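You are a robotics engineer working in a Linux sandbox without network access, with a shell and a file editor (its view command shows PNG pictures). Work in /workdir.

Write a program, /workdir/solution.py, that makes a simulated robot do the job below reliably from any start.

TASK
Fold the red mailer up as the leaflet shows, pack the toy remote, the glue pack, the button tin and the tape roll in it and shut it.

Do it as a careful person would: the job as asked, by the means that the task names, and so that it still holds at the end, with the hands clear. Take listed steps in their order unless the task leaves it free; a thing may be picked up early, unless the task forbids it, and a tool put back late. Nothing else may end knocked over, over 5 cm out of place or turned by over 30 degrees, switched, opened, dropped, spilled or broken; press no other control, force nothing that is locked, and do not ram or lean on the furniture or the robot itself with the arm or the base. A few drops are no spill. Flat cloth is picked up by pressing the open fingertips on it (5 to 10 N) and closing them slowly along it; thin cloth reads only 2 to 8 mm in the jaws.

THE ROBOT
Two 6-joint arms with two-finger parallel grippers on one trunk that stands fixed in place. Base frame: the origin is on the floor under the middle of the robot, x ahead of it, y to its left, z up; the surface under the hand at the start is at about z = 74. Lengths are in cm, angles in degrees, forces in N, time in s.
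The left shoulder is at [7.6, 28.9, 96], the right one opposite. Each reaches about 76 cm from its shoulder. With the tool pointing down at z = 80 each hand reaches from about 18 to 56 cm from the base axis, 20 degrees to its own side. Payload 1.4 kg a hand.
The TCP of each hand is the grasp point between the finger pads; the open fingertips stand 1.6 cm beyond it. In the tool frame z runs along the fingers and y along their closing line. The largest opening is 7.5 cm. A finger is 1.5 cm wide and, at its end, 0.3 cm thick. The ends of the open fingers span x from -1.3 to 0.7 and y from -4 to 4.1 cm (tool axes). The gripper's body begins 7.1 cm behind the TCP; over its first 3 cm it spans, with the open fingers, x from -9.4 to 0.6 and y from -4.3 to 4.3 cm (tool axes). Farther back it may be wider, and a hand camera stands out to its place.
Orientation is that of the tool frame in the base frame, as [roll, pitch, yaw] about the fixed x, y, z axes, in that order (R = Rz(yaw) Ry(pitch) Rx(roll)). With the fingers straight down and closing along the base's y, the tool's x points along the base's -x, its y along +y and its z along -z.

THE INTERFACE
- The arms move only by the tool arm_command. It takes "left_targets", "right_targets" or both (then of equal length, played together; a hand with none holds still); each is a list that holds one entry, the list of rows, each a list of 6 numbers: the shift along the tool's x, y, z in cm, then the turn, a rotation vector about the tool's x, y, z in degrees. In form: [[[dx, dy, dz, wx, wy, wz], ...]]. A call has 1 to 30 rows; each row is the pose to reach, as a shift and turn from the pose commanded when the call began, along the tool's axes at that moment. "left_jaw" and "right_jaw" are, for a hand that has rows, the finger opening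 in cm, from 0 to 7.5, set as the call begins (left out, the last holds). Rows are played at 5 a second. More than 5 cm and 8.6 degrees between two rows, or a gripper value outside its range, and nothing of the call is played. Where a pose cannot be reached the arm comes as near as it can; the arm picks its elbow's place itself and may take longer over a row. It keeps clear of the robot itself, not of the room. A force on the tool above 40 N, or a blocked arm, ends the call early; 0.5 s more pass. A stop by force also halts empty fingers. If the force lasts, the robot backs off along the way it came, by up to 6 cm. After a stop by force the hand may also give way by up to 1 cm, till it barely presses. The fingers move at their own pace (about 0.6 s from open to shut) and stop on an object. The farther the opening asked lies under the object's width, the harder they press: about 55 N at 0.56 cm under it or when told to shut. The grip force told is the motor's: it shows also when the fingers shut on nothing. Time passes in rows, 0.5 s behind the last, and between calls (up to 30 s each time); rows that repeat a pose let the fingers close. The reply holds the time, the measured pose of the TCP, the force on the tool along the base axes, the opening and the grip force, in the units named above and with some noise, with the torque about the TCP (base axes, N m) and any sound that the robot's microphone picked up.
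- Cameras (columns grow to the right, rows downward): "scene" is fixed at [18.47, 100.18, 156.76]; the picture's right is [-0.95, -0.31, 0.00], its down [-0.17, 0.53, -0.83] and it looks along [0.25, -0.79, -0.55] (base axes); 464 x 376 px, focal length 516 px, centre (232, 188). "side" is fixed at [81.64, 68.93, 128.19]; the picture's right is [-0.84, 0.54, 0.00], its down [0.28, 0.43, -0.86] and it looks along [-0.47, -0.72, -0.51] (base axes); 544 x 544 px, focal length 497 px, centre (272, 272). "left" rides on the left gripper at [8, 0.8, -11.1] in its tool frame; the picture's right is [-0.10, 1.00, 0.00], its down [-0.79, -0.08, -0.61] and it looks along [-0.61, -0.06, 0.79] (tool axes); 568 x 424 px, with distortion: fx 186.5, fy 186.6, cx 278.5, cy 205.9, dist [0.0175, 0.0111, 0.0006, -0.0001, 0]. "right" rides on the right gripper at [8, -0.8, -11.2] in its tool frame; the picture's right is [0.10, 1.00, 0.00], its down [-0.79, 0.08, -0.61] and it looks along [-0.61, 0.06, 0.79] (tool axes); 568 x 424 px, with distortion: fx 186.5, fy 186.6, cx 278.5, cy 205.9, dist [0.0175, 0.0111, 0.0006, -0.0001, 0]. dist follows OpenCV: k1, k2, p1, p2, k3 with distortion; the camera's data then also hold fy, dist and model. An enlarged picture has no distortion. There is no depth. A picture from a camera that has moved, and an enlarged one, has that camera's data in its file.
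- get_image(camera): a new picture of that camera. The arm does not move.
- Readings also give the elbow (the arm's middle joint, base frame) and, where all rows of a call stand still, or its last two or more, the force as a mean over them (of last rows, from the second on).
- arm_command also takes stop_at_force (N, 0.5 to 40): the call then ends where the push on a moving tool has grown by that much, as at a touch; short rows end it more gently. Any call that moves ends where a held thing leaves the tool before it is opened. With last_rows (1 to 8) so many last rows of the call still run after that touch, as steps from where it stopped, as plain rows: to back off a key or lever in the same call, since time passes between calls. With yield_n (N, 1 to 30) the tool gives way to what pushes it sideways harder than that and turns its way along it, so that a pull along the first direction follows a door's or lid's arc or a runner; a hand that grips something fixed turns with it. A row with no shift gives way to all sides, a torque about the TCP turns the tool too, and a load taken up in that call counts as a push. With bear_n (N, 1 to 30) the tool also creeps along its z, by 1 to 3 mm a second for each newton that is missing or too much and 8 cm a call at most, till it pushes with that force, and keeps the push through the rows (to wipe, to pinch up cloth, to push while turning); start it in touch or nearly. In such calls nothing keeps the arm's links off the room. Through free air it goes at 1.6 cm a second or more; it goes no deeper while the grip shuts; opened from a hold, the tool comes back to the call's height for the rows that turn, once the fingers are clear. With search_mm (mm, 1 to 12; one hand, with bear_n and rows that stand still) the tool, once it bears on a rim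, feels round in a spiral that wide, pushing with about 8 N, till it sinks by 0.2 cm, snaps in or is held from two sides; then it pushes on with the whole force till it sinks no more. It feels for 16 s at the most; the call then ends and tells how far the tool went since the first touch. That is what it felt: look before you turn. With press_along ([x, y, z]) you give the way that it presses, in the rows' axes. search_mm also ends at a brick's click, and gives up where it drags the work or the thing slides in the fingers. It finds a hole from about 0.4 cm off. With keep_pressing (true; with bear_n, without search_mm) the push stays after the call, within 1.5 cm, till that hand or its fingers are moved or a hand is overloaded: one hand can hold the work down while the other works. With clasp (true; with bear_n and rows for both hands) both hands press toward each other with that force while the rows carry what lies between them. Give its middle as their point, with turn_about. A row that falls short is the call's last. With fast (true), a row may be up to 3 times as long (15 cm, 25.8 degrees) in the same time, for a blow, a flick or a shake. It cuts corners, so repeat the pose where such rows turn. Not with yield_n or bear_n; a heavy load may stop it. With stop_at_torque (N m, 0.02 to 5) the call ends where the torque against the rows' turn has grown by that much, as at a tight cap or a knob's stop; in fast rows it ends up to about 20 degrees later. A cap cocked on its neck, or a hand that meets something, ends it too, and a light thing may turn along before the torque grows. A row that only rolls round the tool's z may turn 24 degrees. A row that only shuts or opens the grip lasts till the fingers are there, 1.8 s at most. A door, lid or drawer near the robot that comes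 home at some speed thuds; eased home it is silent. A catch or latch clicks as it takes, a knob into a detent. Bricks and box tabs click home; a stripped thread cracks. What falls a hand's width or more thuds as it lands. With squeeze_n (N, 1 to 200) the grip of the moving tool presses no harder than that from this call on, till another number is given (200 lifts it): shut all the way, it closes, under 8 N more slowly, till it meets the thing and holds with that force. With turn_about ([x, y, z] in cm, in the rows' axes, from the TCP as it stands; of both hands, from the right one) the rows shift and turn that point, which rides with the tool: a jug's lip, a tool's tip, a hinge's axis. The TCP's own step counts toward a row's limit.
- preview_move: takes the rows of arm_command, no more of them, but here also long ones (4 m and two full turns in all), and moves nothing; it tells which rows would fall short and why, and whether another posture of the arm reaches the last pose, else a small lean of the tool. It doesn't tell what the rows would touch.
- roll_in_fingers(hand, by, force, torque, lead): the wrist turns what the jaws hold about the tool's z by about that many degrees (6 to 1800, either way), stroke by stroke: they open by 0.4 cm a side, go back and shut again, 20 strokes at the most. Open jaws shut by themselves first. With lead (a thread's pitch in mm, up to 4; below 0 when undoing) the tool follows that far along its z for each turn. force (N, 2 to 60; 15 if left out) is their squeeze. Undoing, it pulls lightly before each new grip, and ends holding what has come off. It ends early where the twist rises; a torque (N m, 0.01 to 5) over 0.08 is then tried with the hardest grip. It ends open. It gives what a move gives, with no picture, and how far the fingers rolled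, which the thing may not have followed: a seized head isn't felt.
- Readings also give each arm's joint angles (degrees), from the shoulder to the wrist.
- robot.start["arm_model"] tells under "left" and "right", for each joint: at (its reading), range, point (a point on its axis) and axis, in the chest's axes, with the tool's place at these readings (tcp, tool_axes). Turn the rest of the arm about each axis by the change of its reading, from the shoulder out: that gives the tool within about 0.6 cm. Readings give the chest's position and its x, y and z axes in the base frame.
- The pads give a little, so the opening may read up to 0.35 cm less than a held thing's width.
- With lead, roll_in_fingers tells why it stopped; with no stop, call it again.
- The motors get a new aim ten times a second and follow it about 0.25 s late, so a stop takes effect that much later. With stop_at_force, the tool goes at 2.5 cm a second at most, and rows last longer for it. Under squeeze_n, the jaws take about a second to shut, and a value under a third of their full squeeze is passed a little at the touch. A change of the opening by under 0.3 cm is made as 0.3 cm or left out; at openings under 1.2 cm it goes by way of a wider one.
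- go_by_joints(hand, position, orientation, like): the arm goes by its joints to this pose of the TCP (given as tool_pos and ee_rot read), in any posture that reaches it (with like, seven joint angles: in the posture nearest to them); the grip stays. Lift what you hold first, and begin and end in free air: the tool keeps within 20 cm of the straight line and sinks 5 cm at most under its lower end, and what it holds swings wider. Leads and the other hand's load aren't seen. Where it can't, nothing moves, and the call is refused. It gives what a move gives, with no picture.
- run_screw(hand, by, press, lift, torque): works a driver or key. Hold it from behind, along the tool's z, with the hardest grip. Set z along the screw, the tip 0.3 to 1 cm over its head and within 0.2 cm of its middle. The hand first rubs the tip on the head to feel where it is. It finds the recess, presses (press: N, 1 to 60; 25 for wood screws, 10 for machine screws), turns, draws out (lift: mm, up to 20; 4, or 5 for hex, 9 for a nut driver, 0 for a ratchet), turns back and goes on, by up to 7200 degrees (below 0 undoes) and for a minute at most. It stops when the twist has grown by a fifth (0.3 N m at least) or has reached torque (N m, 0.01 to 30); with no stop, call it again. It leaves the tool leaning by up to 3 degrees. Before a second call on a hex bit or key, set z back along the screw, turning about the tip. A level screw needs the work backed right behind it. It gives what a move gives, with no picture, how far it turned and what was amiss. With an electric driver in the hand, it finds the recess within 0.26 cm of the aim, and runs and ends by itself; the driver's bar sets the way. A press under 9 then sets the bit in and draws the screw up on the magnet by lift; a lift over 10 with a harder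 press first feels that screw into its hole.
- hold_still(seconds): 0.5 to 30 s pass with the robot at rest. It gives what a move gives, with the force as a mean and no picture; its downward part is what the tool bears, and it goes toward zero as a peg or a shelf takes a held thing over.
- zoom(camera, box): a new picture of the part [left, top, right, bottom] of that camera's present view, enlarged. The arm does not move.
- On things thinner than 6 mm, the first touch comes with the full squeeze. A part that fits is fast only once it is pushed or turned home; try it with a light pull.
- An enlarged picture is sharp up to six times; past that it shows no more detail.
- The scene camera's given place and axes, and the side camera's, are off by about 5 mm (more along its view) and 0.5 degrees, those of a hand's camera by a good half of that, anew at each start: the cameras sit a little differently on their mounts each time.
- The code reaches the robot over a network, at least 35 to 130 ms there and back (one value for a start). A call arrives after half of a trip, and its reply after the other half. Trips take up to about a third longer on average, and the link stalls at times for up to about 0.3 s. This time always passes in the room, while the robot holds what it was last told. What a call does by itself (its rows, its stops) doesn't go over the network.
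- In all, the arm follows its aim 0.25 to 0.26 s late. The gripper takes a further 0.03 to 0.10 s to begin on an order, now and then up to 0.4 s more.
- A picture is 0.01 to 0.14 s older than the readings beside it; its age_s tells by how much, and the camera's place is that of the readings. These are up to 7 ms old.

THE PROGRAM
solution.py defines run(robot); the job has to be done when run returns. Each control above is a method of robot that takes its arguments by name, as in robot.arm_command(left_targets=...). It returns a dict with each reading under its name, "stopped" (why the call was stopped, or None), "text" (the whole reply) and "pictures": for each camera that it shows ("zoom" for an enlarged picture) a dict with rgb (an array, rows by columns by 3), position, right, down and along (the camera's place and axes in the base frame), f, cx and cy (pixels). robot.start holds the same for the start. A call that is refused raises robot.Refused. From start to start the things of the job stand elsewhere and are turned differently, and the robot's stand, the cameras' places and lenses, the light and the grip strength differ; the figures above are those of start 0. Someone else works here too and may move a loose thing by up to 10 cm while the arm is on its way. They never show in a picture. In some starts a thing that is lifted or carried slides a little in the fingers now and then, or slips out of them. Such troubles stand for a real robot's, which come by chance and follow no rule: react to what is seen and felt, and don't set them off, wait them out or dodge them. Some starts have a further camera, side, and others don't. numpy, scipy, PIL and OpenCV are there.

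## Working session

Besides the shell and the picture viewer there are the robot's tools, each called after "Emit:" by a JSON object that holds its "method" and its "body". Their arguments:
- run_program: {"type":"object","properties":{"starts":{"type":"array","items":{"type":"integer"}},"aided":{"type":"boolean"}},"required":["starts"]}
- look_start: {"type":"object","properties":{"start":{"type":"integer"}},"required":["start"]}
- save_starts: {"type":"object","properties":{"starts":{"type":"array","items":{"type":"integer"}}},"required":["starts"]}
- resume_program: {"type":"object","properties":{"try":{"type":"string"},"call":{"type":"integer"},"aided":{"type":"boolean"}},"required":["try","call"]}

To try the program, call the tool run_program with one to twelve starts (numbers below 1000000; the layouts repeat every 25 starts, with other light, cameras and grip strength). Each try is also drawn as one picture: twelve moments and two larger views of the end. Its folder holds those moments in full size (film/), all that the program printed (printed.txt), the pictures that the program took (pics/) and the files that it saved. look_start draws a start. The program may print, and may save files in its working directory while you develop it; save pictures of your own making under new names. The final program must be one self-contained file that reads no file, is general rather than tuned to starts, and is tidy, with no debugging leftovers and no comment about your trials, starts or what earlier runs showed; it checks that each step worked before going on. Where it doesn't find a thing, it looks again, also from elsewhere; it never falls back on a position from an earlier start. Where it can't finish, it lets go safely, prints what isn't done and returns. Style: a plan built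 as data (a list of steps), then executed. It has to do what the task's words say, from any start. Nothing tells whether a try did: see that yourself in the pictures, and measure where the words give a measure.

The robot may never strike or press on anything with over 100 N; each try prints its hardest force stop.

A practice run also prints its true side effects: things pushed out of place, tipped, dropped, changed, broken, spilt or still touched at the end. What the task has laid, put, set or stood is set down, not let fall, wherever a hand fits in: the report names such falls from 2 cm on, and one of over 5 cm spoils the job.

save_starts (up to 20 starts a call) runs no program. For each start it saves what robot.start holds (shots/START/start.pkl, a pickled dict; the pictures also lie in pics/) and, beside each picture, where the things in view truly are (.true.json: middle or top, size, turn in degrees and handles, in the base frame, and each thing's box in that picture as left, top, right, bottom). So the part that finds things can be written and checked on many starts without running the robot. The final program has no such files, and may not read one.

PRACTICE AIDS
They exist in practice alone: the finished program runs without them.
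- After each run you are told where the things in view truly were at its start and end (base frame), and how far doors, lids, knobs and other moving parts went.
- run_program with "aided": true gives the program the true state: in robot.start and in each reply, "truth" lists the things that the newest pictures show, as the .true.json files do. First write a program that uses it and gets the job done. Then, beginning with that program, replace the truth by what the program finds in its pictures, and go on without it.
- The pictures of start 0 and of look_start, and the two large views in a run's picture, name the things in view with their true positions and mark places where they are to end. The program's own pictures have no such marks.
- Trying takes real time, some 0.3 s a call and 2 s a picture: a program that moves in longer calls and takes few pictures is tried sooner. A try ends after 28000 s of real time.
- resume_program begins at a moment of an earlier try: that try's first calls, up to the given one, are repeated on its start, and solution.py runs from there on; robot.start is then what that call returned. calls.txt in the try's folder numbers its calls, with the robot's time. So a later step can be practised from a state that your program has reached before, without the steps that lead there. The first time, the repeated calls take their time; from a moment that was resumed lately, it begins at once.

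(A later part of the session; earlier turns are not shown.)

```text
truly, parts that move: red mailer right front ear turns from 90 (shut) to 0 (open) degrees: -0 at the start, -16.3 to 154.3 on the way, 89.5 at the end; red mailer right wall top turns from 90 (shut) to 0 (open) degrees: 0 at the start, 0 to 98.9 on the way, 85.6 at the end; red mailer right outer wall turns from 90 (shut) to 0 (open) degrees: -0 at the start, -0 to 90.4 on the way, 89.5 at the end; red mailer right inner wall turns from 90 (shut) to 0 (open) degrees: 0 at the start, 0 to 111.4 on the way, 93.7 at the end; red mailer front wall turns from 90 (shut) to 0 (open) degrees: -0 at the start, -0 to 142.6 on the way, 89.2 at the end; red mailer right back ear turns from 90 (shut) to 0 (open) degrees: 0 at the start, 0 to 157.8 on the way, 89.5 at the end; red mailer back wall turns from 90 (shut) to 0 (open) degrees: -0 at the start, -0.2 to 91.3 on the way, 91.3 at the end; red mailer right lid wing turns from 90 (shut) to 0 (open) degrees: 0 at the start, 0 to 172 on the way, 102.2 at the end
The mailer is folded, packed and shut.

start 127: the program ran to its end; ended at 769 s after 426 calls; force stops 0; side effects: none; picture: runs/108_start127/film.png
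truly, at the start (base frame, cm): red mailer middle [39.6, -1.4, 74.1], turned -82.0 degrees; toy remote middle [56.4, 33.0, 75.7], turned -11.0 degrees; red mailer inside top [40.0, -1.3, 74.3], turned -82.0 degrees; glue pack middle [49.2, -38.6, 75.8], turned -93.0 degrees; button tin middle [38.2, -39.5, 75.8], turned -85.0 degrees; tape roll middle [43.7, 35.9, 75.7], turned 77.0 degrees; red mailer left front ear middle [29.6, 10.1, 74.1], turned to -0.0 degrees (shut 90.0, open 0.0); red mailer left wall top middle [37.1, 15.4, 74.1], turned to 0.0 degrees (shut 90.0, open 0.0); red mailer left outer wall middle [37.6, 12.2, 74.1], turned to -0.0 degrees (shut 90.0, open 0.0); red mailer left inner wall middle [36.6, 18.6, 74.1], turned to 0.0 degrees (shut 90.0, open 0.0); red mailer right front ear middle [33.4, -15.3, 74.1], turned to -0.0 degrees (shut 90.0, open 0.0); red mailer left back ear middle [45.8, 12.5, 74.1], turned to 0.0 degrees (shut 90.0, open 0.0); red mailer front wall middle [31.4, -2.6, 74.1], turned to -0.0 degrees (shut 90.0, open 0.0); red mailer right outer wall middle [41.6, -15.0, 74.1], turned to -0.0 degrees (shut 90.0, open 0.0); red mailer right wall top middle [42.1, -18.2, 74.1], turned to 0.0 degrees (shut 90.0, open 0.0); red mailer right inner wall middle [42.5, -21.3, 74.1], turned to 0.0 degrees (shut 90.0, open 0.0)
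truly, at the end (base frame, cm): red mailer middle [40.6, -0.4, 74.1], turned -88.0 degrees; toy remote middle [43.3, -0.2, 75.2], turned -89.0 degrees; red mailer inside top [41.0, -0.4, 74.3], turned -88.0 degrees; glue pack middle [38.9, -0.9, 75.3], turned -87.0 degrees; button tin middle [39.3, -6.4, 75.3], turned -69.0 degrees; tape roll middle [38.7, 5.4, 75.2], turned 72.0 degrees; red mailer right wall top middle [41.0, -10.9, 80.0], turned to 85.0 degrees (shut 90.0, open 0.0); red mailer left wall top middle [40.3, 10.1, 80.0], turned to 80.8 degrees (shut 90.0, open 0.0); red mailer right outer wall middle [41.0, -11.3, 77.1], turned to 89.5 degrees (shut 90.0, open 0.0); red mailer left outer wall middle [40.3, 10.4, 77.1], turned to 89.6 degrees (shut 90.0, open 0.0); red mailer right front ear middle [37.9, -11.0, 76.9], turned to 89.5 degrees (shut 90.0, open 0.0); red mailer left front ear middle [37.2, 10.0, 76.9], turned to 89.5 degrees (shut 90.0, open 0.0); red mailer right inner wall middle [41.0, -10.5, 77.2], turned to 94.3 degrees (shut 90.0, open 0.0); red mailer left inner wall middle [40.3, 9.7, 77.2], turned to 98.4 degrees (shut 90.0, open 0.0); red mailer right lid wing middle [41.0, -9.7, 77.6], turned to 102.2 degrees (shut 90.0, open 0.0); red mailer right back ear middle [43.9, -10.8, 76.9], turned to 89.5 degrees (shut 90.0, open 0.0)
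truly, parts that move: red mailer left front ear turns from 90 (shut) to 0 (open) degrees: -0 at the start, -20.4 to 152.5 on the way, 89.5 at the end; red mailer left wall top turns from 90 (shut) to 0 (open) degrees: 0 at the start, 0 to 99.4 on the way, 80.8 at the end; red mailer left outer wall turns from 90 (shut) to 0 (open) degrees: -0 at the start, -0 to 90.5 on the way, 89.6 at the end; red mailer left inner wall turns from 90 (shut) to 0 (open) degrees: 0 at the start, 0 to 108.3 on the way, 98.4 at the end; red mailer right front ear turns from 90 (shut) to 0 (open) degrees: -0 at the start, -22.4 to 153.9 on the way, 89.5 at the end; red mailer left back ear turns from 90 (shut) to 0 (open) degrees: 0 at the start, 0 to 162 on the way, 89.5 at the end; red mailer front wall turns from 90 (shut) to 0 (open) degrees: -0 at the start, -0 to 145.2 on the way, 89.2 at the end; red mailer right outer wall turns from 90 (shut) to 0 (open) degrees: -0 at the start, -0 to 90.4 on the way, 89.5 at the end
The mailer is folded, packed and shut.

start 128: the program ran to its end; ended at 786 s after 428 calls; force stops 1, the hardest at 40 N; side effects: none; picture: runs/108_start128/film.png
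truly, at the start (base frame, cm): red mailer middle [38.8, -1.6, 74.1], turned -68.0 degrees; toy remote middle [60.8, 41.3, 75.7], turned 68.0 degrees; red mailer inside top [39.1, -1.4, 74.3], turned -68.0 degrees; glue pack middle [45.5, -34.9, 75.8], turned -104.0 degrees; button tin middle [34.5, -33.7, 75.8], turned -96.0 degrees; tape roll middle [55.5, 29.4, 75.7], turned 156.0 degrees; red mailer front wall middle [31.1, -4.7, 74.1], turned to -0.0 degrees (shut 90.0, open 0.0); red mailer right front ear middle [36.1, -16.6, 74.1], turned to -0.0 degrees (shut 90.0, open 0.0); red mailer right outer wall middle [44.0, -14.3, 74.1], turned to -0.0 degrees (shut 90.0, open 0.0); red mailer right wall top middle [45.2, -17.3, 74.1], turned to 0.0 degrees (shut 90.0, open 0.0); red mailer right inner wall middle [46.4, -20.2, 74.1], turned to 0.0 degrees (shut 90.0, open 0.0); red mailer left front ear middle [26.3, 7.2, 74.1], turned to -0.0 degrees (shut 90.0, open 0.0); red mailer right back ear middle [51.2, -10.4, 74.1], turned to 0.0 degrees (shut 90.0, open 0.0); red mailer back wall middle [46.5, 1.6, 74.1], turned to -0.0 degrees (shut 90.0, open 0.0); red mailer left outer wall middle [33.6, 11.2, 74.1], turned to -0.0 degrees (shut 90.0, open 0.0); goods board middle [39.5, -34.2, 74.4], turned -96.0 degrees
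truly, at the end (base frame, cm): red mailer middle [38.5, 0.0, 74.1], turned -90.0 degrees; toy remote middle [41.1, 0.7, 75.2], turned -90.0 degrees; red mailer inside top [38.9, 0.0, 74.3], turned -90.0 degrees; glue pack middle [36.6, -0.4, 75.3], turned -87.0 degrees; tape roll middle [36.3, 6.1, 75.2], turned 160.0 degrees; red mailer right wall top middle [38.5, -10.5, 80.0], turned to 86.4 degrees (shut 90.0, open 0.0); red mailer left wall top middle [38.5, 10.5, 80.0], turned to 81.5 degrees (shut 90.0, open 0.0); goods board middle [39.5, -34.2, 74.4], turned -96.0 degrees; red mailer right outer wall middle [38.5, -10.8, 77.1], turned to 89.5 degrees (shut 90.0, open 0.0); red mailer left outer wall middle [38.5, 10.9, 77.1], turned to 89.6 degrees (shut 90.0, open 0.0); red mailer right front ear middle [35.5, -10.5, 76.9], turned to 89.5 degrees (shut 90.0, open 0.0); red mailer left front ear middle [35.4, 10.5, 76.9], turned to 89.5 degrees (shut 90.0, open 0.0); red mailer right inner wall middle [38.5, -10.1, 77.1], turned to 92.9 degrees (shut 90.0, open 0.0); red mailer left inner wall middle [38.5, 10.2, 77.2], turned to 97.7 degrees (shut 90.0, open 0.0); red mailer right lid wing middle [38.6, -9.2, 77.6], turned to 102.3 degrees (shut 90.0, open 0.0); red mailer right back ear middle [41.5, -10.5, 76.9], turned to 89.5 degrees (shut 90.0, open 0.0)
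truly, parts that move: red mailer front wall turns from 90 (shut) to 0 (open) degrees: -0 at the start, -0 to 142.6 on the way, 89.2 at the end; red mailer right front ear turns from 90 (shut) to 0 (open) degrees: -0 at the start, -16.3 to 152.5 on the way, 89.5 at the end; red mailer right outer wall turns from 90 (shut) to 0 (open) degrees: -0 at the start, -0 to 90.4 on the way, 89.5 at the end; red mailer right wall top turns from 90 (shut) to 0 (open) degrees: 0 at the start, 0 to 99.1 on the way, 86.4 at the end; red mailer right inner wall turns from 90 (shut) to 0 (open) degrees: 0 at the start, 0 to 111.6 on the way, 92.9 at the end; red mailer left front ear turns from 90 (shut) to 0 (open) degrees: -0 at the start, -13.2 to 152.7 on the way, 89.5 at the end; red mailer right back ear turns from 90 (shut) to 0 (open) degrees: 0 at the start, 0 to 158.9 on the way, 89.5 at the end; red mailer back wall turns from 90 (shut) to 0 (open) degrees: -0 at the start, -0.3 to 91.3 on the way, 91.2 at the end
The mailer is folded, packed and shut.

start 129: the program ran to its end; ended at 782 s after 405 calls; force stops 0; side effects: none; picture: runs/108_start129/film.png
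truly, at the start (base frame, cm): red mailer middle [46.3, 1.7, 74.1], turned -114.0 degrees; toy remote middle [58.4, 34.3, 75.7], turned -126.0 degrees; red mailer inside top [46.7, 1.5, 74.3], turned -114.0 degrees; glue pack middle [59.9, -39.2, 75.8], turned 79.0 degrees; button tin middle [70.9, -39.9, 75.8], turned 87.0 degrees; tape roll middle [66.3, 44.6, 75.7], turned -38.0 degrees; goods board middle [60.8, 37.5, 74.4], turned 142.0 degrees; goods board middle [65.9, -39.6, 74.4], turned 87.0 degrees; red mailer right inner wall middle [38.1, -16.7, 74.1], turned to 0.0 degrees (shut 90.0, open 0.0); red mailer left front ear middle [44.1, 16.8, 74.1], turned to -0.0 degrees (shut 90.0, open 0.0); red mailer left inner wall middle [54.5, 20.1, 74.1], turned to 0.0 degrees (shut 90.0, open 0.0); red mailer right wall top middle [39.4, -13.8, 74.1], turned to 0.0 degrees (shut 90.0, open 0.0)
truly, at the end (base frame, cm): red mailer middle [42.1, -0.6, 74.1], turned -86.0 degrees; toy remote middle [44.8, 0.1, 75.2], turned 96.0 degrees; red mailer inside top [42.5, -0.6, 74.3], turned -86.0 degrees; glue pack middle [40.8, -1.0, 75.3], turned 96.0 degrees; button tin middle [41.1, -6.2, 75.3], turned 93.0 degrees; tape roll middle [39.9, 5.2, 75.2], turned -51.0 degrees; red mailer right wall top middle [42.8, -11.1, 80.0], turned to 85.2 degrees (shut 90.0, open 0.0); red mailer left wall top middle [41.4, 9.9, 80.0], turned to 80.7 degrees (shut 90.0, open 0.0); red mailer right outer wall middle [42.8, -11.4, 77.1], turned to 89.5 degrees (shut 90.0, open 0.0); red mailer right front ear middle [39.7, -11.3, 76.9], turned to 89.5 degrees (shut 90.0, open 0.0); red mailer left outer wall middle [41.4, 10.2, 77.1], turned to 89.6 degrees (shut 90.0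, open 0.0); red mailer right inner wall middle [42.8, -10.7, 77.2], turned to 94.1 degrees (shut 90.0, open 0.0); red mailer left front ear middle [38.4, 9.7, 76.9], turned to 89.5 degrees (shut 90.0, open 0.0); red mailer left inner wall middle [41.5, 9.5, 77.2], turned to 98.5 degrees (shut 90.0, open 0.0); red mailer right lid wing middle [42.8, -9.8, 77.6], turned to 102.4 degrees (shut 90.0, open 0.0); red mailer right back ear middle [45.8, -10.9, 76.9], turned to 89.5 degrees (shut 90.0, open 0.0)
truly, parts that move: red mailer right inner wall turns from 90 (shut) to 0 (open) degrees: 0 at the start, 0 to 111.2 on the way, 94.1 at the end; red mailer left front ear turns from 90 (shut) to 0 (open) degrees: -0 at the start, -6.7 to 151.3 on the way, 89.5 at the end; red mailer left inner wall turns from 90 (shut) to 0 (open) degrees: 0 at the start, 0 to 108.4 on the way, 98.5 at the end; red mailer right wall top turns from 90 (shut) to 0 (open) degrees: 0 at the start, 0 to 98.4 on the way, 85.2 at the end; red mailer right outer wall turns from 90 (shut) to 0 (open) degrees: -0 at the start, -0 to 90.4 on the way, 89.5 at the end; red mailer right back ear turns from 90 (shut) to 0 (open) degrees: 0 at the start, 0 to 154.3 on the way, 89.5 at the end; red mailer right front ear turns from 90 (shut) to 0 (open) degrees: -0 at the start, -6.7 to 152.3 on the way, 89.5 at the end; red mailer left outer wall turns from 90 (shut) to 0 (open) degrees: -0 at the start, -0 to 90.5 on the way, 89.6 at the end
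The mailer is folded, packed and shut.

start 130: the program ran to its end; ended at 834 s after 458 calls; force stops 1, the hardest at 40 N; side effects: none; picture: runs/108_start130/film.png
truly, at the start (base frame, cm): red mailer middle [36.1, 5.4, 74.1], turned -78.0 degrees; toy remote middle [58.0, 39.9, 75.7], turned 8.0 degrees; red mailer inside top [36.5, 5.4, 74.3], turned -78.0 degrees; glue pack middle [35.9, -40.2, 75.8], turned 152.0 degrees; button tin middle [39.6, -29.8, 75.8], turned 160.0 degrees; tape roll middle [45.1, 38.6, 75.7], turned 96.0 degrees; red mailer left front ear middle [25.5, 16.3, 74.1], turned to -0.0 degrees (shut 90.0, open 0.0); red mailer left outer wall middle [33.3, 18.8, 74.1], turned to -0.0 degrees (shut 90.0, open 0.0); red mailer left wall top middle [32.6, 22.0, 74.1], turned to 0.0 degrees (shut 90.0, open 0.0); red mailer right front ear middle [30.7, -8.9, 74.1], turned to -0.0 degrees (shut 90.0, open 0.0); red mailer left inner wall middle [32.0, 25.1, 74.1], turned to 0.0 degrees (shut 90.0, open 0.0); red mailer front wall middle [28.0, 3.7, 74.1], turned to -0.0 degrees (shut 90.0, open 0.0); red mailer left back ear middle [41.4, 19.6, 74.1], turned to 0.0 degrees (shut 90.0, open 0.0); red mailer right outer wall middle [38.9, -8.1, 74.1], turned to -0.0 degrees (shut 90.0, open 0.0); red mailer right wall top middle [39.5, -11.3, 74.1], turned to 0.0 degrees (shut 90.0, open 0.0); red mailer right inner wall middle [40.2, -14.4, 74.1], turned to 0.0 degrees (shut 90.0, open 0.0)
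truly, at the end (base frame, cm): red mailer middle [40.0, 5.1, 74.1], turned -86.0 degrees; toy remote middle [42.8, 5.3, 75.2], turned -87.0 degrees; red mailer inside top [40.4, 5.1, 74.3], turned -86.0 degrees; button tin middle [38.6, -1.1, 75.3], turned 162.0 degrees; tape roll middle [37.4, 10.8, 75.2], turned 89.0 degrees; red mailer right wall top middle [40.7, -5.4, 80.0], turned to 85.8 degrees (shut 90.0, open 0.0); red mailer left wall top middle [39.3, 15.6, 80.0], turned to 87.2 degrees (shut 90.0, open 0.0); red mailer right outer wall middle [40.8, -5.7, 77.1], turned to 89.5 degrees (shut 90.0, open 0.0); red mailer right front ear middle [37.7, -5.6, 76.9], turned to 89.5 degrees (shut 90.0, open 0.0); red mailer right inner wall middle [40.7, -5.0, 77.2], turned to 93.6 degrees (shut 90.0, open 0.0); red mailer right lid wing middle [40.7, -4.1, 77.6], turned to 102.2 degrees (shut 90.0, open 0.0); red mailer right back ear middle [43.7, -5.2, 76.9], turned to 89.5 degrees (shut 90.0, open 0.0); red mailer left outer wall middle [39.3, 16.0, 77.1], turned to 89.5 degrees (shut 90.0, open 0.0); red mailer left front ear middle [36.3, 15.4, 76.9], turned to 89.5 degrees (shut 90.0, open 0.0); red mailer left inner wall middle [39.4, 15.2, 77.1], turned to 92.1 degrees (shut 90.0, open 0.0); red mailer left lid wing middle [39.5, 14.4, 77.6], turned to 102.2 degrees (shut 90.0, open 0.0)
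truly, parts that move: red mailer left front ear turns from 90 (shut) to 0 (open) degrees: -0 at the start, -20.1 to 151.8 on the way, 89.5 at the end; red mailer left outer wall turns from 90 (shut) to 0 (open) degrees: -0 at the start, -0 to 90.4 on the way, 89.5 at the end; red mailer left wall top turns from 90 (shut) to 0 (open) degrees: 0 at the start, 0 to 99.4 on the way, 87.2 at the end; red mailer right front ear turns from 90 (shut) to 0 (open) degrees: -0 at the start, -22.1 to 153.5 on the way, 89.5 at the end; red mailer left inner wall turns from 90 (shut) to 0 (open) degrees: 0 at the start, 0 to 110.1 on the way, 92.1 at the end; red mailer front wall turns from 90 (shut) to 0 (open) degrees: -0 at the start, -0 to 145.1 on the way, 89.3 at the end; red mailer left back ear turns from 90 (shut) to 0 (open) degrees: 0 at the start, 0 to 166.4 on the way, 89.5 at the end; red mailer right outer wall turns from 90 (shut) to 0 (open) degrees: -0 at the start, -0 to 90.4 on the way, 89.5 at the end
The mailer is folded, packed and shut.

start 131: the program ran to its end; ended at 775 s after 423 calls; force stops 0; side effects: none; picture: runs/108_start131/film.png
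truly, at the start (base frame, cm): red mailer middle [37.6, 10.7, 74.1], turned -105.0 degrees; toy remote middle [48.1, 50.1, 75.7], turned 39.0 degrees; red mailer inside top [38.0, 10.6, 74.3], turned -105.0 degrees; glue pack middle [60.0, -31.5, 75.8], turned -110.0 degrees; button tin middle [49.2, -29.2, 75.8], turned -102.0 degrees; tape roll middle [37.8, 42.2, 75.7], turned 127.0 degrees; red mailer left front ear middle [33.0, 25.2, 74.1], turned to -0.0 degrees (shut 90.0, open 0.0); red mailer left outer wall middle [41.1, 24.0, 74.1], turned to -0.0 degrees (shut 90.0, open 0.0); red mailer front wall middle [29.6, 12.8, 74.1], turned to -0.0 degrees (shut 90.0, open 0.0); red mailer left wall top middle [41.9, 27.2, 74.1], turned to 0.0 degrees (shut 90.0, open 0.0); red mailer left inner wall middle [42.7, 30.2, 74.1], turned to 0.0 degrees (shut 90.0, open 0.0); red mailer left back ear middle [48.8, 21.1, 74.1], turned to 0.0 degrees (shut 90.0, open 0.0); red mailer back wall middle [45.7, 8.6, 74.1], turned to -0.0 degrees (shut 90.0, open 0.0); red mailer right front ear middle [26.5, 0.3, 74.1], turned to -0.0 degrees (shut 90.0, open 0.0); red mailer left lid wing middle [56.6, 18.0, 74.1], turned to 0.0 degrees (shut 90.0, open 0.0); red mailer right outer wall middle [34.2, -2.6, 74.1], turned to -0.0 degrees (shut 90.0, open 0.0)
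truly, at the end (base frame, cm): red mailer middle [41.4, 2.6, 74.1], turned -89.0 degrees; toy remote middle [44.1, 2.5, 75.2], turned -90.0 degrees; red mailer inside top [41.8, 2.6, 74.3], turned -89.0 degrees; glue pack middle [39.9, 1.8, 75.3], turned -89.0 degrees; button tin middle [39.8, -3.3, 75.3], turned -106.0 degrees; tape roll middle [39.8, 8.1, 75.2], turned 110.0 degrees; red mailer right wall top middle [41.6, -8.0, 80.0], turned to 87.6 degrees (shut 90.0, open 0.0); red mailer left wall top middle [41.3, 13.1, 80.0], turned to 81.4 degrees (shut 90.0, open 0.0); red mailer right outer wall middle [41.6, -8.3, 77.1], turned to 89.5 degrees (shut 90.0, open 0.0); red mailer right front ear middle [38.5, -8.0, 76.9], turned to 89.5 degrees (shut 90.0, open 0.0); red mailer left outer wall middle [41.3, 13.4, 77.1], turned to 89.6 degrees (shut 90.0, open 0.0); red mailer left front ear middle [38.2, 13.0, 76.9], turned to 89.5 degrees (shut 90.0, open 0.0); red mailer right inner wall middle [41.6, -7.6, 77.1], turned to 91.6 degrees (shut 90.0, open 0.0); red mailer left inner wall middle [41.3, 12.7, 77.2], turned to 97.9 degrees (shut 90.0, open 0.0); red mailer right lid wing middle [41.6, -6.7, 77.6], turned to 102.2 degrees (shut 90.0, open 0.0); red mailer left lid wing middle [41.4, 11.8, 77.6], turned to 102.3 degrees (shut 90.0, open 0.0)
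truly, parts that move: red mailer left front ear turns from 90 (shut) to 0 (open) degrees: -0 at the start, -20.8 to 153.4 on the way, 89.5 at the end; red mailer left outer wall turns from 90 (shut) to 0 (open) degrees: -0 at the start, -0 to 90.4 on the way, 89.6 at the end; red mailer front wall turns from 90 (shut) to 0 (open) degrees: -0 at the start, -0 to 145.4 on the way, 89.2 at the end; red mailer left wall top turns from 90 (shut) to 0 (open) degrees: 0 at the start, 0 to 99.5 on the way, 81.4 at the end; red mailer left inner wall turns from 90 (shut) to 0 (open) degrees: 0 at the start, 0 to 108 on the way, 97.9 at the end; red mailer left back ear turns from 90 (shut) to 0 (open) degrees: 0 at the start, 0 to 159.1 on the way, 89.5 at the end; red mailer back wall turns from 90 (shut) to 0 (open) degrees: -0 at the start, -0.3 to 91.3 on the way, 91.2 at the end; red mailer right front ear turns from 90 (shut) to 0 (open) degrees: -0 at the start, -22.7 to 151.6 on the way, 89.5 at the end
The mailer is folded, packed and shut.

start 132: the program ran to its end; ended at 783 s after 437 calls; force stops 0; side effects: none; picture: runs/108_start132/film.png
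truly, at the start (base frame, cm): red mailer middle [47.3, -1.6, 74.1], turned -81.0 degrees; toy remote middle [59.5, 33.4, 75.7], turned 171.0 degrees; red mailer inside top [47.7, -1.5, 74.3], turned -81.0 degrees; glue pack middle [56.5, -43.6, 75.8], turned 65.0 degrees; button tin middle [67.0, -46.8, 75.8], turned 73.0 degrees; tape roll middle [72.2, 30.9, 75.7], turned -101.0 degrees; red mailer right front ear middle [41.3, -15.6, 74.1], turned to -0.0 degrees (shut 90.0, open 0.0); red mailer right outer wall middle [49.5, -15.1, 74.1], turned to -0.0 degrees (shut 90.0, open 0.0); red mailer right wall top middle [50.0, -18.3, 74.1], turned to 0.0 degrees (shut 90.0, open 0.0); red mailer front wall middle [39.1, -2.9, 74.1], turned to -0.0 degrees (shut 90.0, open 0.0); red mailer right inner wall middle [50.5, -21.5, 74.1], turned to 0.0 degrees (shut 90.0, open 0.0); red mailer right back ear middle [57.4, -13.0, 74.1], turned to 0.0 degrees (shut 90.0, open 0.0); red mailer back wall middle [55.5, -0.3, 74.1], turned to -0.0 degrees (shut 90.0, open 0.0); red mailer left front ear middle [37.2, 9.8, 74.1], turned to -0.0 degrees (shut 90.0, open 0.0); red mailer right lid wing middle [65.5, -10.6, 74.1], turned to 0.0 degrees (shut 90.0, open 0.0); red mailer left outer wall middle [45.1, 12.0, 74.1], turned to -0.0 degrees (shut 90.0, open 0.0)
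truly, at the end (base frame, cm): red mailer middle [40.8, 1.2, 74.1], turned -85.0 degrees; toy remote middle [44.0, 1.4, 75.2], turned 96.0 degrees; red mailer inside top [41.2, 1.2, 74.3], turned -85.0 degrees; glue pack middle [39.0, 0.7, 75.3], turned 94.0 degrees; button tin middle [40.2, -4.7, 75.3], turned 92.0 degrees; red mailer right wall top middle [41.8, -9.3, 80.0], turned to 81.9 degrees (shut 90.0, open 0.0); red mailer left wall top middle [39.9, 11.7, 80.0], turned to 88.1 degrees (shut 90.0, open 0.0); red mailer right outer wall middle [41.8, -9.6, 77.1], turned to 89.6 degrees (shut 90.0, open 0.0); red mailer right front ear middle [38.7, -9.5, 76.9], turned to 89.5 degrees (shut 90.0, open 0.0); red mailer left outer wall middle [39.9, 12.0, 77.1], turned to 89.5 degrees (shut 90.0, open 0.0); red mailer right inner wall middle [41.7, -8.9, 77.2], turned to 97.3 degrees (shut 90.0, open 0.0); red mailer left front ear middle [36.9, 11.4, 76.9], turned to 89.5 degrees (shut 90.0, open 0.0); red mailer left inner wall middle [40.0, 11.3, 77.1], turned to 91.1 degrees (shut 90.0, open 0.0); red mailer right lid wing middle [41.7, -8.0, 77.6], turned to 102.4 degrees (shut 90.0, open 0.0); red mailer right back ear middle [44.7, -9.0, 76.9], turned to 89.5 degrees (shut 90.0, open 0.0); red mailer left back ear middle [42.9, 11.9, 76.9], turned to 89.5 degrees (shut 90.0, open 0.0)
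truly, parts that move: red mailer right front ear turns from 90 (shut) to 0 (open) degrees: -0 at the start, -9.3 to 152.5 on the way, 89.5 at the end; red mailer right outer wall turns from 90 (shut) to 0 (open) degrees: -0 at the start, -0 to 90.5 on the way, 89.6 at the end; red mailer right wall top turns from 90 (shut) to 0 (open) degrees: 0 at the start, 0 to 98.6 on the way, 81.9 at the end; red mailer front wall turns from 90 (shut) to 0 (open) degrees: -0 at the start, -0 to 140.8 on the way, 89.1 at the end; red mailer right inner wall turns from 90 (shut) to 0 (open) degrees: 0 at the start, 0 to 111.6 on the way, 97.3 at the end; red mailer right back ear turns from 90 (shut) to 0 (open) degrees: 0 at the start, 0 to 164.5 on the way, 89.5 at the end; red mailer back wall turns from 90 (shut) to 0 (open) degrees: -0 at the start, -0 to 91.3 on the way, 91.3 at the end; red mailer left front ear turns from 90 (shut) to 0 (open) degrees: -0 at the start, -9.3 to 152.1 on the way, 89.5 at the end
Trying to pack the tape roll: the tape roll slipped out of the fingers.
The mailer is folded, packed and shut.

start 133: the program ran to its end; ended at 784 s after 426 calls; force stops 0; side effects: none; picture: runs/108_start133/film.png
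truly, at the start (base frame, cm): red mailer middle [35.2, 3.0, 74.1], turned -84.0 degrees; toy remote middle [55.6, 33.7, 75.7], turned -25.0 degrees; red mailer inside top [35.6, 3.1, 74.3], turned -84.0 degrees; glue pack middle [54.3, -34.2, 75.8], turned -54.0 degrees; button tin middle [46.4, -41.9, 75.8], turned -46.0 degrees; tape roll middle [44.0, 39.6, 75.7], turned 63.0 degrees; red mailer right inner wall middle [37.4, -17.0, 74.1], turned to 0.0 degrees (shut 90.0, open 0.0); red mailer right wall top middle [37.0, -13.9, 74.1], turned to 0.0 degrees (shut 90.0, open 0.0); red mailer left outer wall middle [33.7, 16.7, 74.1], turned to -0.0 degrees (shut 90.0, open 0.0); red mailer left front ear middle [25.7, 14.9, 74.1], turned to -0.0 degrees (shut 90.0, open 0.0); red mailer right outer wall middle [36.7, -10.6, 74.1], turned to -0.0 degrees (shut 90.0, open 0.0); red mailer left wall top middle [33.4, 19.9, 74.1], turned to 0.0 degrees (shut 90.0, open 0.0); red mailer right front ear middle [28.5, -10.6, 74.1], turned to -0.0 degrees (shut 90.0, open 0.0); red mailer left inner wall middle [33.1, 23.1, 74.1], turned to 0.0 degrees (shut 90.0, open 0.0); red mailer front wall middle [27.0, 2.1, 74.1], turned to -0.0 degrees (shut 90.0, open 0.0); red mailer right back ear middle [44.7, -8.9, 74.1], turned to 0.0 degrees (shut 90.0, open 0.0)
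truly, at the end (base frame, cm): red mailer middle [39.9, 0.6, 74.1], turned -87.0 degrees; toy remote middle [42.2, 0.9, 75.2], turned -86.0 degrees; red mailer inside top [40.3, 0.6, 74.3], turned -87.0 degrees; glue pack middle [38.2, 0.0, 75.3], turned -85.0 degrees; button tin middle [38.3, -5.3, 75.3], turned -29.0 degrees; tape roll middle [37.3, 6.2, 75.2], turned 53.0 degrees; red mailer right wall top middle [40.5, -9.9, 80.0], turned to 85.3 degrees (shut 90.0, open 0.0); red mailer left wall top middle [39.3, 11.1, 80.0], turned to 81.2 degrees (shut 90.0, open 0.0); red mailer right outer wall middle [40.5, -10.3, 77.1], turned to 89.5 degrees (shut 90.0, open 0.0); red mailer right front ear middle [37.5, -10.1, 76.9], turned to 89.5 degrees (shut 90.0, open 0.0); red mailer right inner wall middle [40.5, -9.5, 77.2], turned to 94.0 degrees (shut 90.0, open 0.0); red mailer left outer wall middle [39.3, 11.4, 77.1], turned to 89.6 degrees (shut 90.0, open 0.0); red mailer left front ear middle [36.2, 10.9, 76.9], turned to 89.5 degrees (shut 90.0, open 0.0); red mailer right lid wing middle [40.5, -8.6, 77.6], turned to 102.3 degrees (shut 90.0, open 0.0); red mailer left inner wall middle [39.3, 10.7, 77.2], turned to 98.0 degrees (shut 90.0, open 0.0); red mailer right back ear middle [43.5, -9.7, 76.9], turned to 89.5 degrees (shut 90.0, open 0.0)
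truly, parts that move: red mailer right inner wall turns from 90 (shut) to 0 (open) degrees: 0 at the start, 0 to 111.3 on the way, 94 at the end; red mailer right wall top turns from 90 (shut) to 0 (open) degrees: 0 at the start, 0 to 99.2 on the way, 85.3 at the end; red mailer left outer wall turns from 90 (shut) to 0 (open) degrees: -0 at the start, -0 to 90.4 on the way, 89.6 at the end; red mailer left front ear turns from 90 (shut) to 0 (open) degrees: -0 at the start, -18.5 to 153.2 on the way, 89.5 at the end; red mailer right outer wall turns from 90 (shut) to 0 (open) degrees: -0 at the start, -0 to 90.4 on the way, 89.5 at the end; red mailer left wall top turns from 90 (shut) to 0 (open) degrees: 0 at the start, 0 to 99.6 on the way, 81.2 at the end; red mailer right front ear turns from 90 (shut) to 0 (open) degrees: -0 at the start, -20.7 to 152.4 on the way, 89.5 at the end; red mailer left inner wall turns from 90 (shut) to 0 (open) degrees: 0 at the start, 0 to 108 on the way, 98 at the end
The mailer is folded, packed and shut.

start 134: the program ran to its end; ended at 793 s after 444 calls; force stops 0; side effects: none; picture: runs/108_start134/film.png
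truly, at the start (base frame, cm): red mailer middle [42.2, 4.6, 74.1], turned -92.0 degrees; toy remote middle [46.3, 36.3, 75.7], turned -5.0 degrees; red mailer inside top [42.6, 4.6, 74.3], turned -92.0 degrees; glue pack middle [49.2, -38.2, 75.8], turned -130.0 degrees; button tin middle [39.8, -32.4, 75.8], turned -122.0 degrees; tape roll middle [33.4, 37.8, 75.7], turned 83.0 degrees; red mailer right front ear middle [33.6, -8.0, 74.1], turned to -0.0 degrees (shut 90.0, open 0.0); red mailer left front ear middle [34.5, 17.7, 74.1], turned to -0.0 degrees (shut 90.0, open 0.0); red mailer right wall top middle [41.7, -12.4, 74.1], turned to 0.0 degrees (shut 90.0, open 0.0); red mailer right inner wall middle [41.5, -15.6, 74.1], turned to 0.0 degrees (shut 90.0, open 0.0); red mailer right outer wall middle [41.8, -9.2, 74.1], turned to -0.0 degrees (shut 90.0, open 0.0); red mailer left wall top middle [42.8, 21.5, 74.1], turned to 0.0 degrees (shut 90.0, open 0.0); red mailer left outer wall middle [42.7, 18.3, 74.1], turned to -0.0 degrees (shut 90.0, open 0.0); red mailer left inner wall middle [42.9, 24.7, 74.1], turned to 0.0 degrees (shut 90.0, open 0.0); red mailer front wall middle [34.0, 4.9, 74.1], turned to -0.0 degrees (shut 90.0, open 0.0); red mailer right back ear middle [50.0, -8.6, 74.1], turned to 0.0 degrees (shut 90.0, open 0.0)
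truly, at the end (base frame, cm): red mailer middle [40.1, 1.7, 74.1], turned -85.0 degrees; toy remote middle [42.6, 2.1, 75.2], turned -85.0 degrees; red mailer inside top [40.5, 1.7, 74.3], turned -85.0 degrees; glue pack middle [37.9, 1.0, 75.3], turned -84.0 degrees; button tin middle [39.0, -4.4, 75.3], turned -113.0 degrees; tape roll middle [37.8, 7.5, 75.2], turned 73.0 degrees; red mailer right wall top middle [41.0, -8.8, 80.0], turned to 90.3 degrees (shut 90.0, open 0.0); red mailer left wall top middle [39.1, 12.1, 80.0], turned to 80.3 degrees (shut 90.0, open 0.0); red mailer right outer wall middle [41.0, -9.2, 77.1], turned to 89.5 degrees (shut 90.0, open 0.0); red mailer right front ear middle [37.9, -9.1, 76.9], turned to 89.5 degrees (shut 90.0, open 0.0); red mailer left outer wall middle [39.1, 12.5, 77.1], turned to 89.6 degrees (shut 90.0, open 0.0); red mailer right inner wall middle [40.9, -8.4, 77.1], turned to 89.0 degrees (shut 90.0, open 0.0); red mailer left front ear middle [36.1, 11.9, 76.9], turned to 89.5 degrees (shut 90.0, open 0.0); red mailer left inner wall middle [39.2, 11.8, 77.2], turned to 98.9 degrees (shut 90.0, open 0.0); red mailer right lid wing middle [40.9, -7.6, 77.6], turned to 102.2 degrees (shut 90.0, open 0.0); red mailer right back ear middle [43.9, -8.6, 76.9], turned to 89.5 degrees (shut 90.0, open 0.0)
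truly, parts that move: red mailer right front ear turns from 90 (shut) to 0 (open) degrees: -0 at the start, -19.8 to 155.1 on the way, 89.5 at the end; red mailer left front ear turns from 90 (shut) to 0 (open) degrees: -0 at the start, -17.5 to 154.2 on the way, 89.5 at the end; red mailer right wall top turns from 90 (shut) to 0 (open) degrees: 0 at the start, 0 to 99.3 on the way, 90.3 at the end; red mailer right inner wall turns from 90 (shut) to 0 (open) degrees: 0 at the start, 0 to 111.6 on the way, 89 at the end; red mailer right outer wall turns from 90 (shut) to 0 (open) degrees: -0 at the start, -0.2 to 90.4 on the way, 89.5 at the end; red mailer left wall top turns from 90 (shut) to 0 (open) degrees: 0 at the start, 0 to 99.3 on the way, 80.3 at the end; red mailer left outer wall turns from 90 (shut) to 0 (open) degrees: -0 at the start, -0 to 90.4 on the way, 89.6 at the end; red mailer left inner wall turns from 90 (shut) to 0 (open) degrees: 0 at the start, 0 to 109.9 on the way, 98.9 at the end
The mailer is folded, packed and shut.

start 135: the program ran to its end; ended at 745 s after 412 calls; force stops 0; side effects: none; picture: runs/108_start135/film.png
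truly, at the start (base frame, cm): red mailer middle [49.4, 9.6, 74.1], turned -70.0 degrees; toy remote middle [52.2, 42.5, 75.7], turned -9.0 degrees; red mailer inside top [49.8, 9.8, 74.3], turned -70.0 degrees; glue pack middle [49.0, -28.7, 75.8], turned -14.0 degrees; button tin middle [47.9, -39.7, 75.8], turned -6.0 degrees; tape roll middle [39.4, 44.9, 75.7], turned 79.0 degrees; red mailer right front ear middle [46.0, -5.2, 74.1], turned to -0.0 degrees (shut 90.0, open 0.0); red mailer left front ear middle [37.4, 19.0, 74.1], turned to -0.0 degrees (shut 90.0, open 0.0); red mailer front wall middle [41.6, 6.9, 74.1], turned to -0.0 degrees (shut 90.0, open 0.0); red mailer left outer wall middle [44.8, 22.6, 74.1], turned to -0.0 degrees (shut 90.0, open 0.0); red mailer left wall top middle [43.7, 25.6, 74.1], turned to 0.0 degrees (shut 90.0, open 0.0); red mailer right outer wall middle [54.0, -3.3, 74.1], turned to -0.0 degrees (shut 90.0, open 0.0); red mailer left inner wall middle [42.7, 28.6, 74.1], turned to 0.0 degrees (shut 90.0, open 0.0); red mailer right wall top middle [55.1, -6.4, 74.1], turned to 0.0 degrees (shut 90.0, open 0.0); red mailer right inner wall middle [56.1, -9.4, 74.1], turned to 0.0 degrees (shut 90.0, open 0.0); red mailer left back ear middle [52.8, 24.5, 74.1], turned to 0.0 degrees (shut 90.0, open 0.0)
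truly, at the end (base frame, cm): red mailer middle [40.8, 3.1, 74.1], turned -87.0 degrees; toy remote middle [43.2, 3.5, 75.2], turned -87.0 degrees; red mailer inside top [41.2, 3.1, 74.3], turned -87.0 degrees; glue pack middle [39.0, 2.8, 75.3], turned -89.0 degrees; button tin middle [39.3, -2.9, 75.3], turned 7.0 degrees; tape roll middle [38.6, 8.9, 75.2], turned 61.0 degrees; red mailer right wall top middle [41.4, -7.4, 80.0], turned to 84.0 degrees (shut 90.0, open 0.0); red mailer left wall top middle [40.3, 13.6, 80.0], turned to 80.3 degrees (shut 90.0, open 0.0); red mailer right outer wall middle [41.4, -7.7, 77.1], turned to 89.5 degrees (shut 90.0, open 0.0); red mailer right front ear middle [38.3, -7.6, 76.9], turned to 89.5 degrees (shut 90.0, open 0.0); red mailer right inner wall middle [41.4, -7.0, 77.2], turned to 95.3 degrees (shut 90.0, open 0.0); red mailer right lid wing middle [41.4, -6.1, 77.6], turned to 102.2 degrees (shut 90.0, open 0.0); red mailer left outer wall middle [40.3, 13.9, 77.1], turned to 89.6 degrees (shut 90.0, open 0.0); red mailer right back ear middle [44.3, -7.2, 76.9], turned to 89.5 degrees (shut 90.0, open 0.0); red mailer left front ear middle [37.2, 13.4, 76.9], turned to 89.5 degrees (shut 90.0, open 0.0); red mailer left inner wall middle [40.3, 13.2, 77.2], turned to 98.8 degrees (shut 90.0, open 0.0)
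truly, parts that move: red mailer right front ear turns from 90 (shut) to 0 (open) degrees: -0 at the start, -5.4 to 152.5 on the way, 89.5 at the end; red mailer left front ear turns from 90 (shut) to 0 (open) degrees: -0 at the start, -5.4 to 153.6 on the way, 89.5 at the end; red mailer front wall turns from 90 (shut) to 0 (open) degrees: -0 at the start, -0 to 138.4 on the way, 89.2 at the end; red mailer left outer wall turns from 90 (shut) to 0 (open) degrees: -0 at the start, -0 to 90.4 on the way, 89.6 at the end; red mailer left wall top turns from 90 (shut) to 0 (open) degrees: 0 at the start, 0 to 99.3 on the way, 80.3 at the end; red mailer right outer wall turns from 90 (shut) to 0 (open) degrees: -0 at the start, -0 to 90.5 on the way, 89.5 at the end; red mailer left inner wall turns from 90 (shut) to 0 (open) degrees: 0 at the start, 0 to 108.6 on the way, 98.8 at the end; red mailer right wall top turns from 90 (shut) to 0 (open) degrees: 0 at the start, 0 to 98 on the way, 84 at the end
The mailer is folded, packed and shut.
```

```bash
cd /workdir; md5sum solution.py runs/108_start132/solution.py; ls runs/108_start132/pics | grep png | tail -50 | tr '\n' ' '; echo; ls runs/108_start132/film; ls dev; cat src/h_pack.py
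```

```text
ed066fcb444c22a8c16f2e13292658e4  solution.py
ed066fcb444c22a8c16f2e13292658e4  runs/108_start132/solution.py
304_right.png 307_right.png 321_right.png 323_zoom.png 324_left.png 325_right.png 327_left.png 328_right.png 331_right.png 345_right.png 348_zoom.png 349_left.png 350_right.png 352_left.png 353_right.png 355_left.png 356_right.png 358_left.png 359_right.png 362_left.png 377_zoom.png 378_left.png 379_right.png 381_left.png 382_right.png 384_left.png 385_right.png 388_left.png 402_left.png 404_zoom.png 405_left.png 406_right.png 412_zoom.png 413_left.png 414_right.png 435_zoom.png 436_left.png 437_right.png 453_zoom.png 454_left.png 455_right.png 466_zoom.png 467_left.png 468_right.png 480_zoom.png 481_left.png 482_right.png 483_zoom.png 484_left.png 485_right.png 
00_0s.png
01_22s.png
02_67s.png
03_94s.png
04_133s.png
05_185s.png
06_235s.png
07_335s.png
08_418s.png
09_518s.png
10_717s.png
11_783s.png
base.py
bench.py
calfit.py
calmodel.py
dbg.py
dry.py
exp.py
exp_f.py
exp_r.py
exp_s.py
force.py
fric.py
grid.py
lg.sh
lib0.py
mk.sh
model.py
old
ov.py
plan.py
q.py
rect.py
rs.sh
state_front32.pkl
sub.py
t1.py
t10.py
t12.py
t2.py
t3.py
t4.py
t5.py
t6.py
t7.py
t8.py
t9.py
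top.py
top2.py

# ---------------------------------------------------------------- packing

SLOTS = {'toy remote': (0, 2.65), 'glue pack': (0, -1.9), 'tape roll': (5.5, -1.65), 'button tin': (5.4, -1.6)}
GRIP_HEIGHT, HOVER = 0.75, pose(-5 * Z)
TABLE_LOOKOUTS = [(42, 30, 18, 0, 10), (54, 46, 16, 5, 22), (59, 28, 15, -5, 30), (36, 46, 18, 25, 10), (31, 30, 19, 0, 0)]


def grip_pose(point, bearing, lean, roll=0):
    """The fingertips at a point, leaning from the vertical toward a bearing."""
    ahead = np.array([cos(bearing), sin(bearing), 0])
    R = rot(ahead, roll) @ aim(ahead * sin(lean) - Z * cos(lean), -ahead)
    return pose(point - R @ TIP, R)


def before_tray(job, side):
    """The pose by which a hand passes the lid's wing on its way to the tray."""
    return job.target(side, (8, -4, 11), 45, 14, 28)


def view_of_tray(job, side):
    """Takes a hand to where its camera looks down into the tray, and back; returns that view."""
    job.move({side: [before_tray(job, side), job.target(side, (-0.5, -1.5, 11.5), 90, 8, 18)]}, {side: 6}, hold=1)
    view = job.view(side)
    job.move({side: [before_tray(job, side), job.parked(side)]})
    return view


def lookouts(job):
    """Takes the hands from one lookout over the table to the next; gives the views at each."""
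    for x, y, z, bearing, lean in TABLE_LOOKOUTS:
        job.move({side: grip_pose((x, -arm.sign * y, TABLE + z), -arm.sign * bearing, lean) for side, arm in job.arms.items()},
                 dict.fromkeys(SIDES, 0), hold=1)
        yield list(map(job.view, SIDES))
    job.park(*SIDES)
    yield list(map(job.view, SIDES))
    for side in SIDES:
        yield [view_of_tray(job, side)]


def look_for(job, name):
    """Looks for a thing from one lookout after the other, until it is seen well."""
    fits = []
    for views in lookouts(job):
        fits += [spot(job, view, name) for view in views]
        best = max(fits, key=lambda fit: credit(job, *fit))
        if credit(job, *best) > 0.68:
            break
    need(best[0] > 0.4, f'the {name} is not seen')
    return best[1]


def hand_meets(T, opening, points):
    """Whether any of the points lies in the fingers, the body or the camera of a hand."""
    x, y, back = (at(inv(T), points) * (1, 1, -1) + TIP).T
    fingers = (back > 0) & (back < 9) & (x > -1.5 - 0.8 * back) & (x < 0.9) & (abs(y) < opening / 2 + 0.4 + 0.3 * back)
    body = (back > 8) & (back < 24) & (x > -10) & (x < 1.2) & (abs(y) < 5.5)
    camera = (back > 11) & (back < 16) & (x > 0) & (x < 11) & (abs(y) < 3)
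    return (fingers | body | camera).any()


def choose_grip(job, side, name, thing):
    """The easiest grip that the arm reaches clear of the mailer: its pose, its lean, and whether it spans the thing's width."""
    arm, (length, width, _), point = job.arms[side], SIZES[name], thing[:3, 3] + GRIP_HEIGHT * Z
    outward = math.degrees(math.atan2(point[1] + 30 * arm.sign, point[0] - 6))
    if length == width:
        ways = [(outward + turn, False) for turn in range(-120, 121, 15)]
    else:
        ways = [(heading(thing) + turn, turn % 180 == 0) for turn in range(0, 360, 180 if length > 7 else 90)]
    leans = {lean: lean + 3 * max(0, lean - 27) if length > 7 else abs(lean - 21) for lean in range(0, 50, 3)}
    grips = [(leans[lean] + 3 * abs(roll) + abs(wrap(bearing - outward)) / 10 + 15 * across, bearing, lean, roll, across)
             for bearing, across in ways for lean in leans for roll in range(-21, 22, 7)]
    rim = rim_points(job.place, job.angles, 99 * Z)
    middles = np.array([part.mean(0) for part in np.split(rim, PANEL_STARTS)])[OWNER]
    card = np.concatenate([middles + share * (rim - middles) for share in (1, 0.7, 0.4)])
    lowest, choice = np.inf, None
    for cost, bearing, lean, roll, across in sorted(grips):
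        if cost > lowest:
            break
        T = grip_pose(point, bearing, lean, roll)
        on_the_way = (T, pose(3.5 * Z) @ T, T @ HOVER, pose(2 * Z) @ T @ HOVER)
        if all(not hand_meets(U, 7, card) and arm.reaches(U, 2) for U in on_the_way):
            cost += max(0, 55 - arm.solve(T)[0][2])           # a nearly straight arm is inexact
            if cost < lowest:
                lowest, choice = cost, (T, lean, across)
    need(choice, f'the {name} is out of reach')
    return choice


def pick_up(job, side, name, thing):
    """Looks at a thing from close by and grips it gently; returns the grip's lean and whether it spans the width."""
    T, lean, across = choose_grip(job, side, name, thing)
    for _ in range(4):
        job.move({side: [pose(2 * Z) @ T @ HOVER, T @ HOVER]}, {side: 7.5}, hold=1)
        quality, seen = spot(job, job.view(side), name, thing)
        if quality < 0.5:
            job.refuted.append(thing)
            raise Failed(f'the {name} is not where it was seen')
        before, thing = T, seen
        T, lean, across = choose_grip(job, side, name, thing)
        if near(before, T, 1.5, 9):
            break
    job.move({side: T @ HOVER}, {side: min(7.5, SIZES[name][across] + 3)})
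    job.move({side: T}, step=1.2, hold=1)
    job.move({side: T}, hold=1)
    job.move({side: T}, {side: 0}, hold=10, squeeze_n=10)
    need(SIZES[name][across] - 0.9 < job.arms[side].width < SIZES[name][across] + 1, f'the hand missed the {name}')
    job.carrier = side
    return lean, across


def slot(job, side, name):
    """Where a thing is to lie, in the mailer's frame: toward this hand's side, unless that place is taken."""
    own = np.multiply(SLOTS[name], (job.arms[side].sign, 1))
    return own * (-1, 1) if any(abs(u - own[0]) < 2.5 for u in job.packed.values()) else own


def put_in(job, side, name, lean, across):
    """Carries the gripped thing over the wall, sets it down on the floor and lets go; returns where it should lie."""
    arm, size = job.arms[side], SIZES[name]
    u, v = slot(job, side, name) * (arm.sign, 1)
    way = (90, min(lean, 27), 22) if across else (0, -1.4 * u, 21)
    above, inside, low = (-0.5, 0.4, 1.6) if size[0] > 7 else (-3.8, -2.5, -2.4) if not across else (-2, -1.9, -1.9)
    grasp, held = inv(grip_pose(GRIP_HEIGHT * Z, 0, lean)) @ pose(0, rot(Z, 0 if across else 90)), arm.width

    def carried(v, z, u=1.1 * u):
        T = job.target(side, (u, v, z), *way, tip=grasp[:3, 3] * (1, arm.sign, 1))[0]
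        return pose((TABLE + z - at(T @ grasp, outline(size))[:, 2].min()) * Z) @ T

    def carry(path, **options):
        job.move({side: path}, **options)
        need(arm.width > held - 0.7, f'the {name} slipped out of the fingers')

    out = abs(at(inv(job.place) @ arm.goal, TIP)[0])
    if out > 16:
        lifted, beside = pose(3.5 * Z) @ arm.goal, carried(-6, 4.3, 26)
        round_the_lid = pose(arm.sign * np.clip(29 - out, 0, 5) * job.place[:3, 0]) @ arm.halfway(lifted, beside)
        carry([pose(1.5 * Z) @ arm.goal, lifted, round_the_lid, beside])
        carry([carried(-6, 7.5, 23), carried(-5, 7.5, u + 5.5), carried(above, 7.5)])
    else:
        carry([pose(2 * Z) @ arm.goal, pose(8 * Z) @ arm.goal, carried(above, 7.5)])
    over, down = carried(v, 0.8, u), carried(v, CARD, u)
    carry([carried(inside, 6.3), carried(low, 2.5), carried((low + v) / 2, 1.1), over], step=1, hold=2)
    carry([over], hold=2)
    carry([down, (down, np.r_[-1.5 * Z, 0, 0, 0])], hold=1)
    job.carrier = None
    job.move({side: down}, {side: max(held, size[across]) + 0.7}, hold=3, squeeze_n=200)
    job.move({side: [carried((v + low) / 2, 2.5, u), carried(inside, 6.3), carried(above, 8.5)]}, step=1.5)
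    return job.place @ pose([arm.sign * u, v, CARD])


def slide_in_tray(job, name, start, end):
    """While one hand holds the tray down, the other presses on a thing (on the tape roll's ring) and slides it along the floor."""
    side = 'right' if start[0] > 0 else 'left'
    helper, (start, end) = OTHER[side], np.multiply([start, end], (job.arms[side].sign, 1))
    way = unit(end - start)

    def on_top(point, over=0, down=0, pull=0):
        u, v = point + way * 1.3 * (name == 'tape roll')
        pitch = np.interp(v, (-3, 2.6), (7, 24))
        return job.target(side, (u, v, CARD + SIZES[name][2] + over), 90, 9, pitch, push=(*pull * way, -down))

    def on_rim(z, down=0):
        return job.target(helper, (10.3, -2, z), 0, 40, 28, push=(0, 0, -down))

    job.move({side: [before_tray(job, side), on_top(start * (1, 0.4), 7), on_top(start, 4), on_top(start, 0.8)],
              helper: [on_rim(9), on_rim(7)]}, dict.fromkeys(SIDES, 0))
    job.move({helper: [on_rim(6.1), on_rim(6.1, 12)]}, step=0.6)
    drag = [on_top(start, 0, 4), on_top(start, 0, 4, 2.5), on_top(end, 0, 4, 2.5), on_top(end, 0, 4)]
    job.move({side: [on_top(start), *drag, on_top(end), on_top(end, 2)]}, step=0.6)
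    job.move({side: [on_top(end, 4), on_top(end * (1, 0.4), 7)], helper: [on_rim(6.1), on_rim(9)]})
    job.park(helper)
    job.move({side: [before_tray(job, side), job.parked(side)]})


def pack(job, name):
    """Finds a thing and puts it in the tray; looks how it lies there and, if need be, slides it into its slot."""
    thing = look_for(job, name)
    side = 'left' if thing[1, 3] > job.place[1, 3] else 'right'
    job.park(OTHER[side])
    if not in_tray(job, thing):
        thing = put_in(job, side, name, *pick_up(job, side, name, thing))
    for slides_left in (2, 1, 0):
        view = view_of_tray(job, side)
        job.locate()
        quality, thing = spot(job, view, name, thing)
        need(quality > 0.3 and in_tray(job, thing), f'the {name} is not in the tray')
        seen = at(inv(job.place), thing[:3, 3])[:2]
        if not slides_left or np.all(abs(seen - slot(job, side, name)) < (1.1, 0.85)):
            break
        slide_in_tray(job, name, seen, slot(job, side, name))
    job.packed[name] = seen[0]
```

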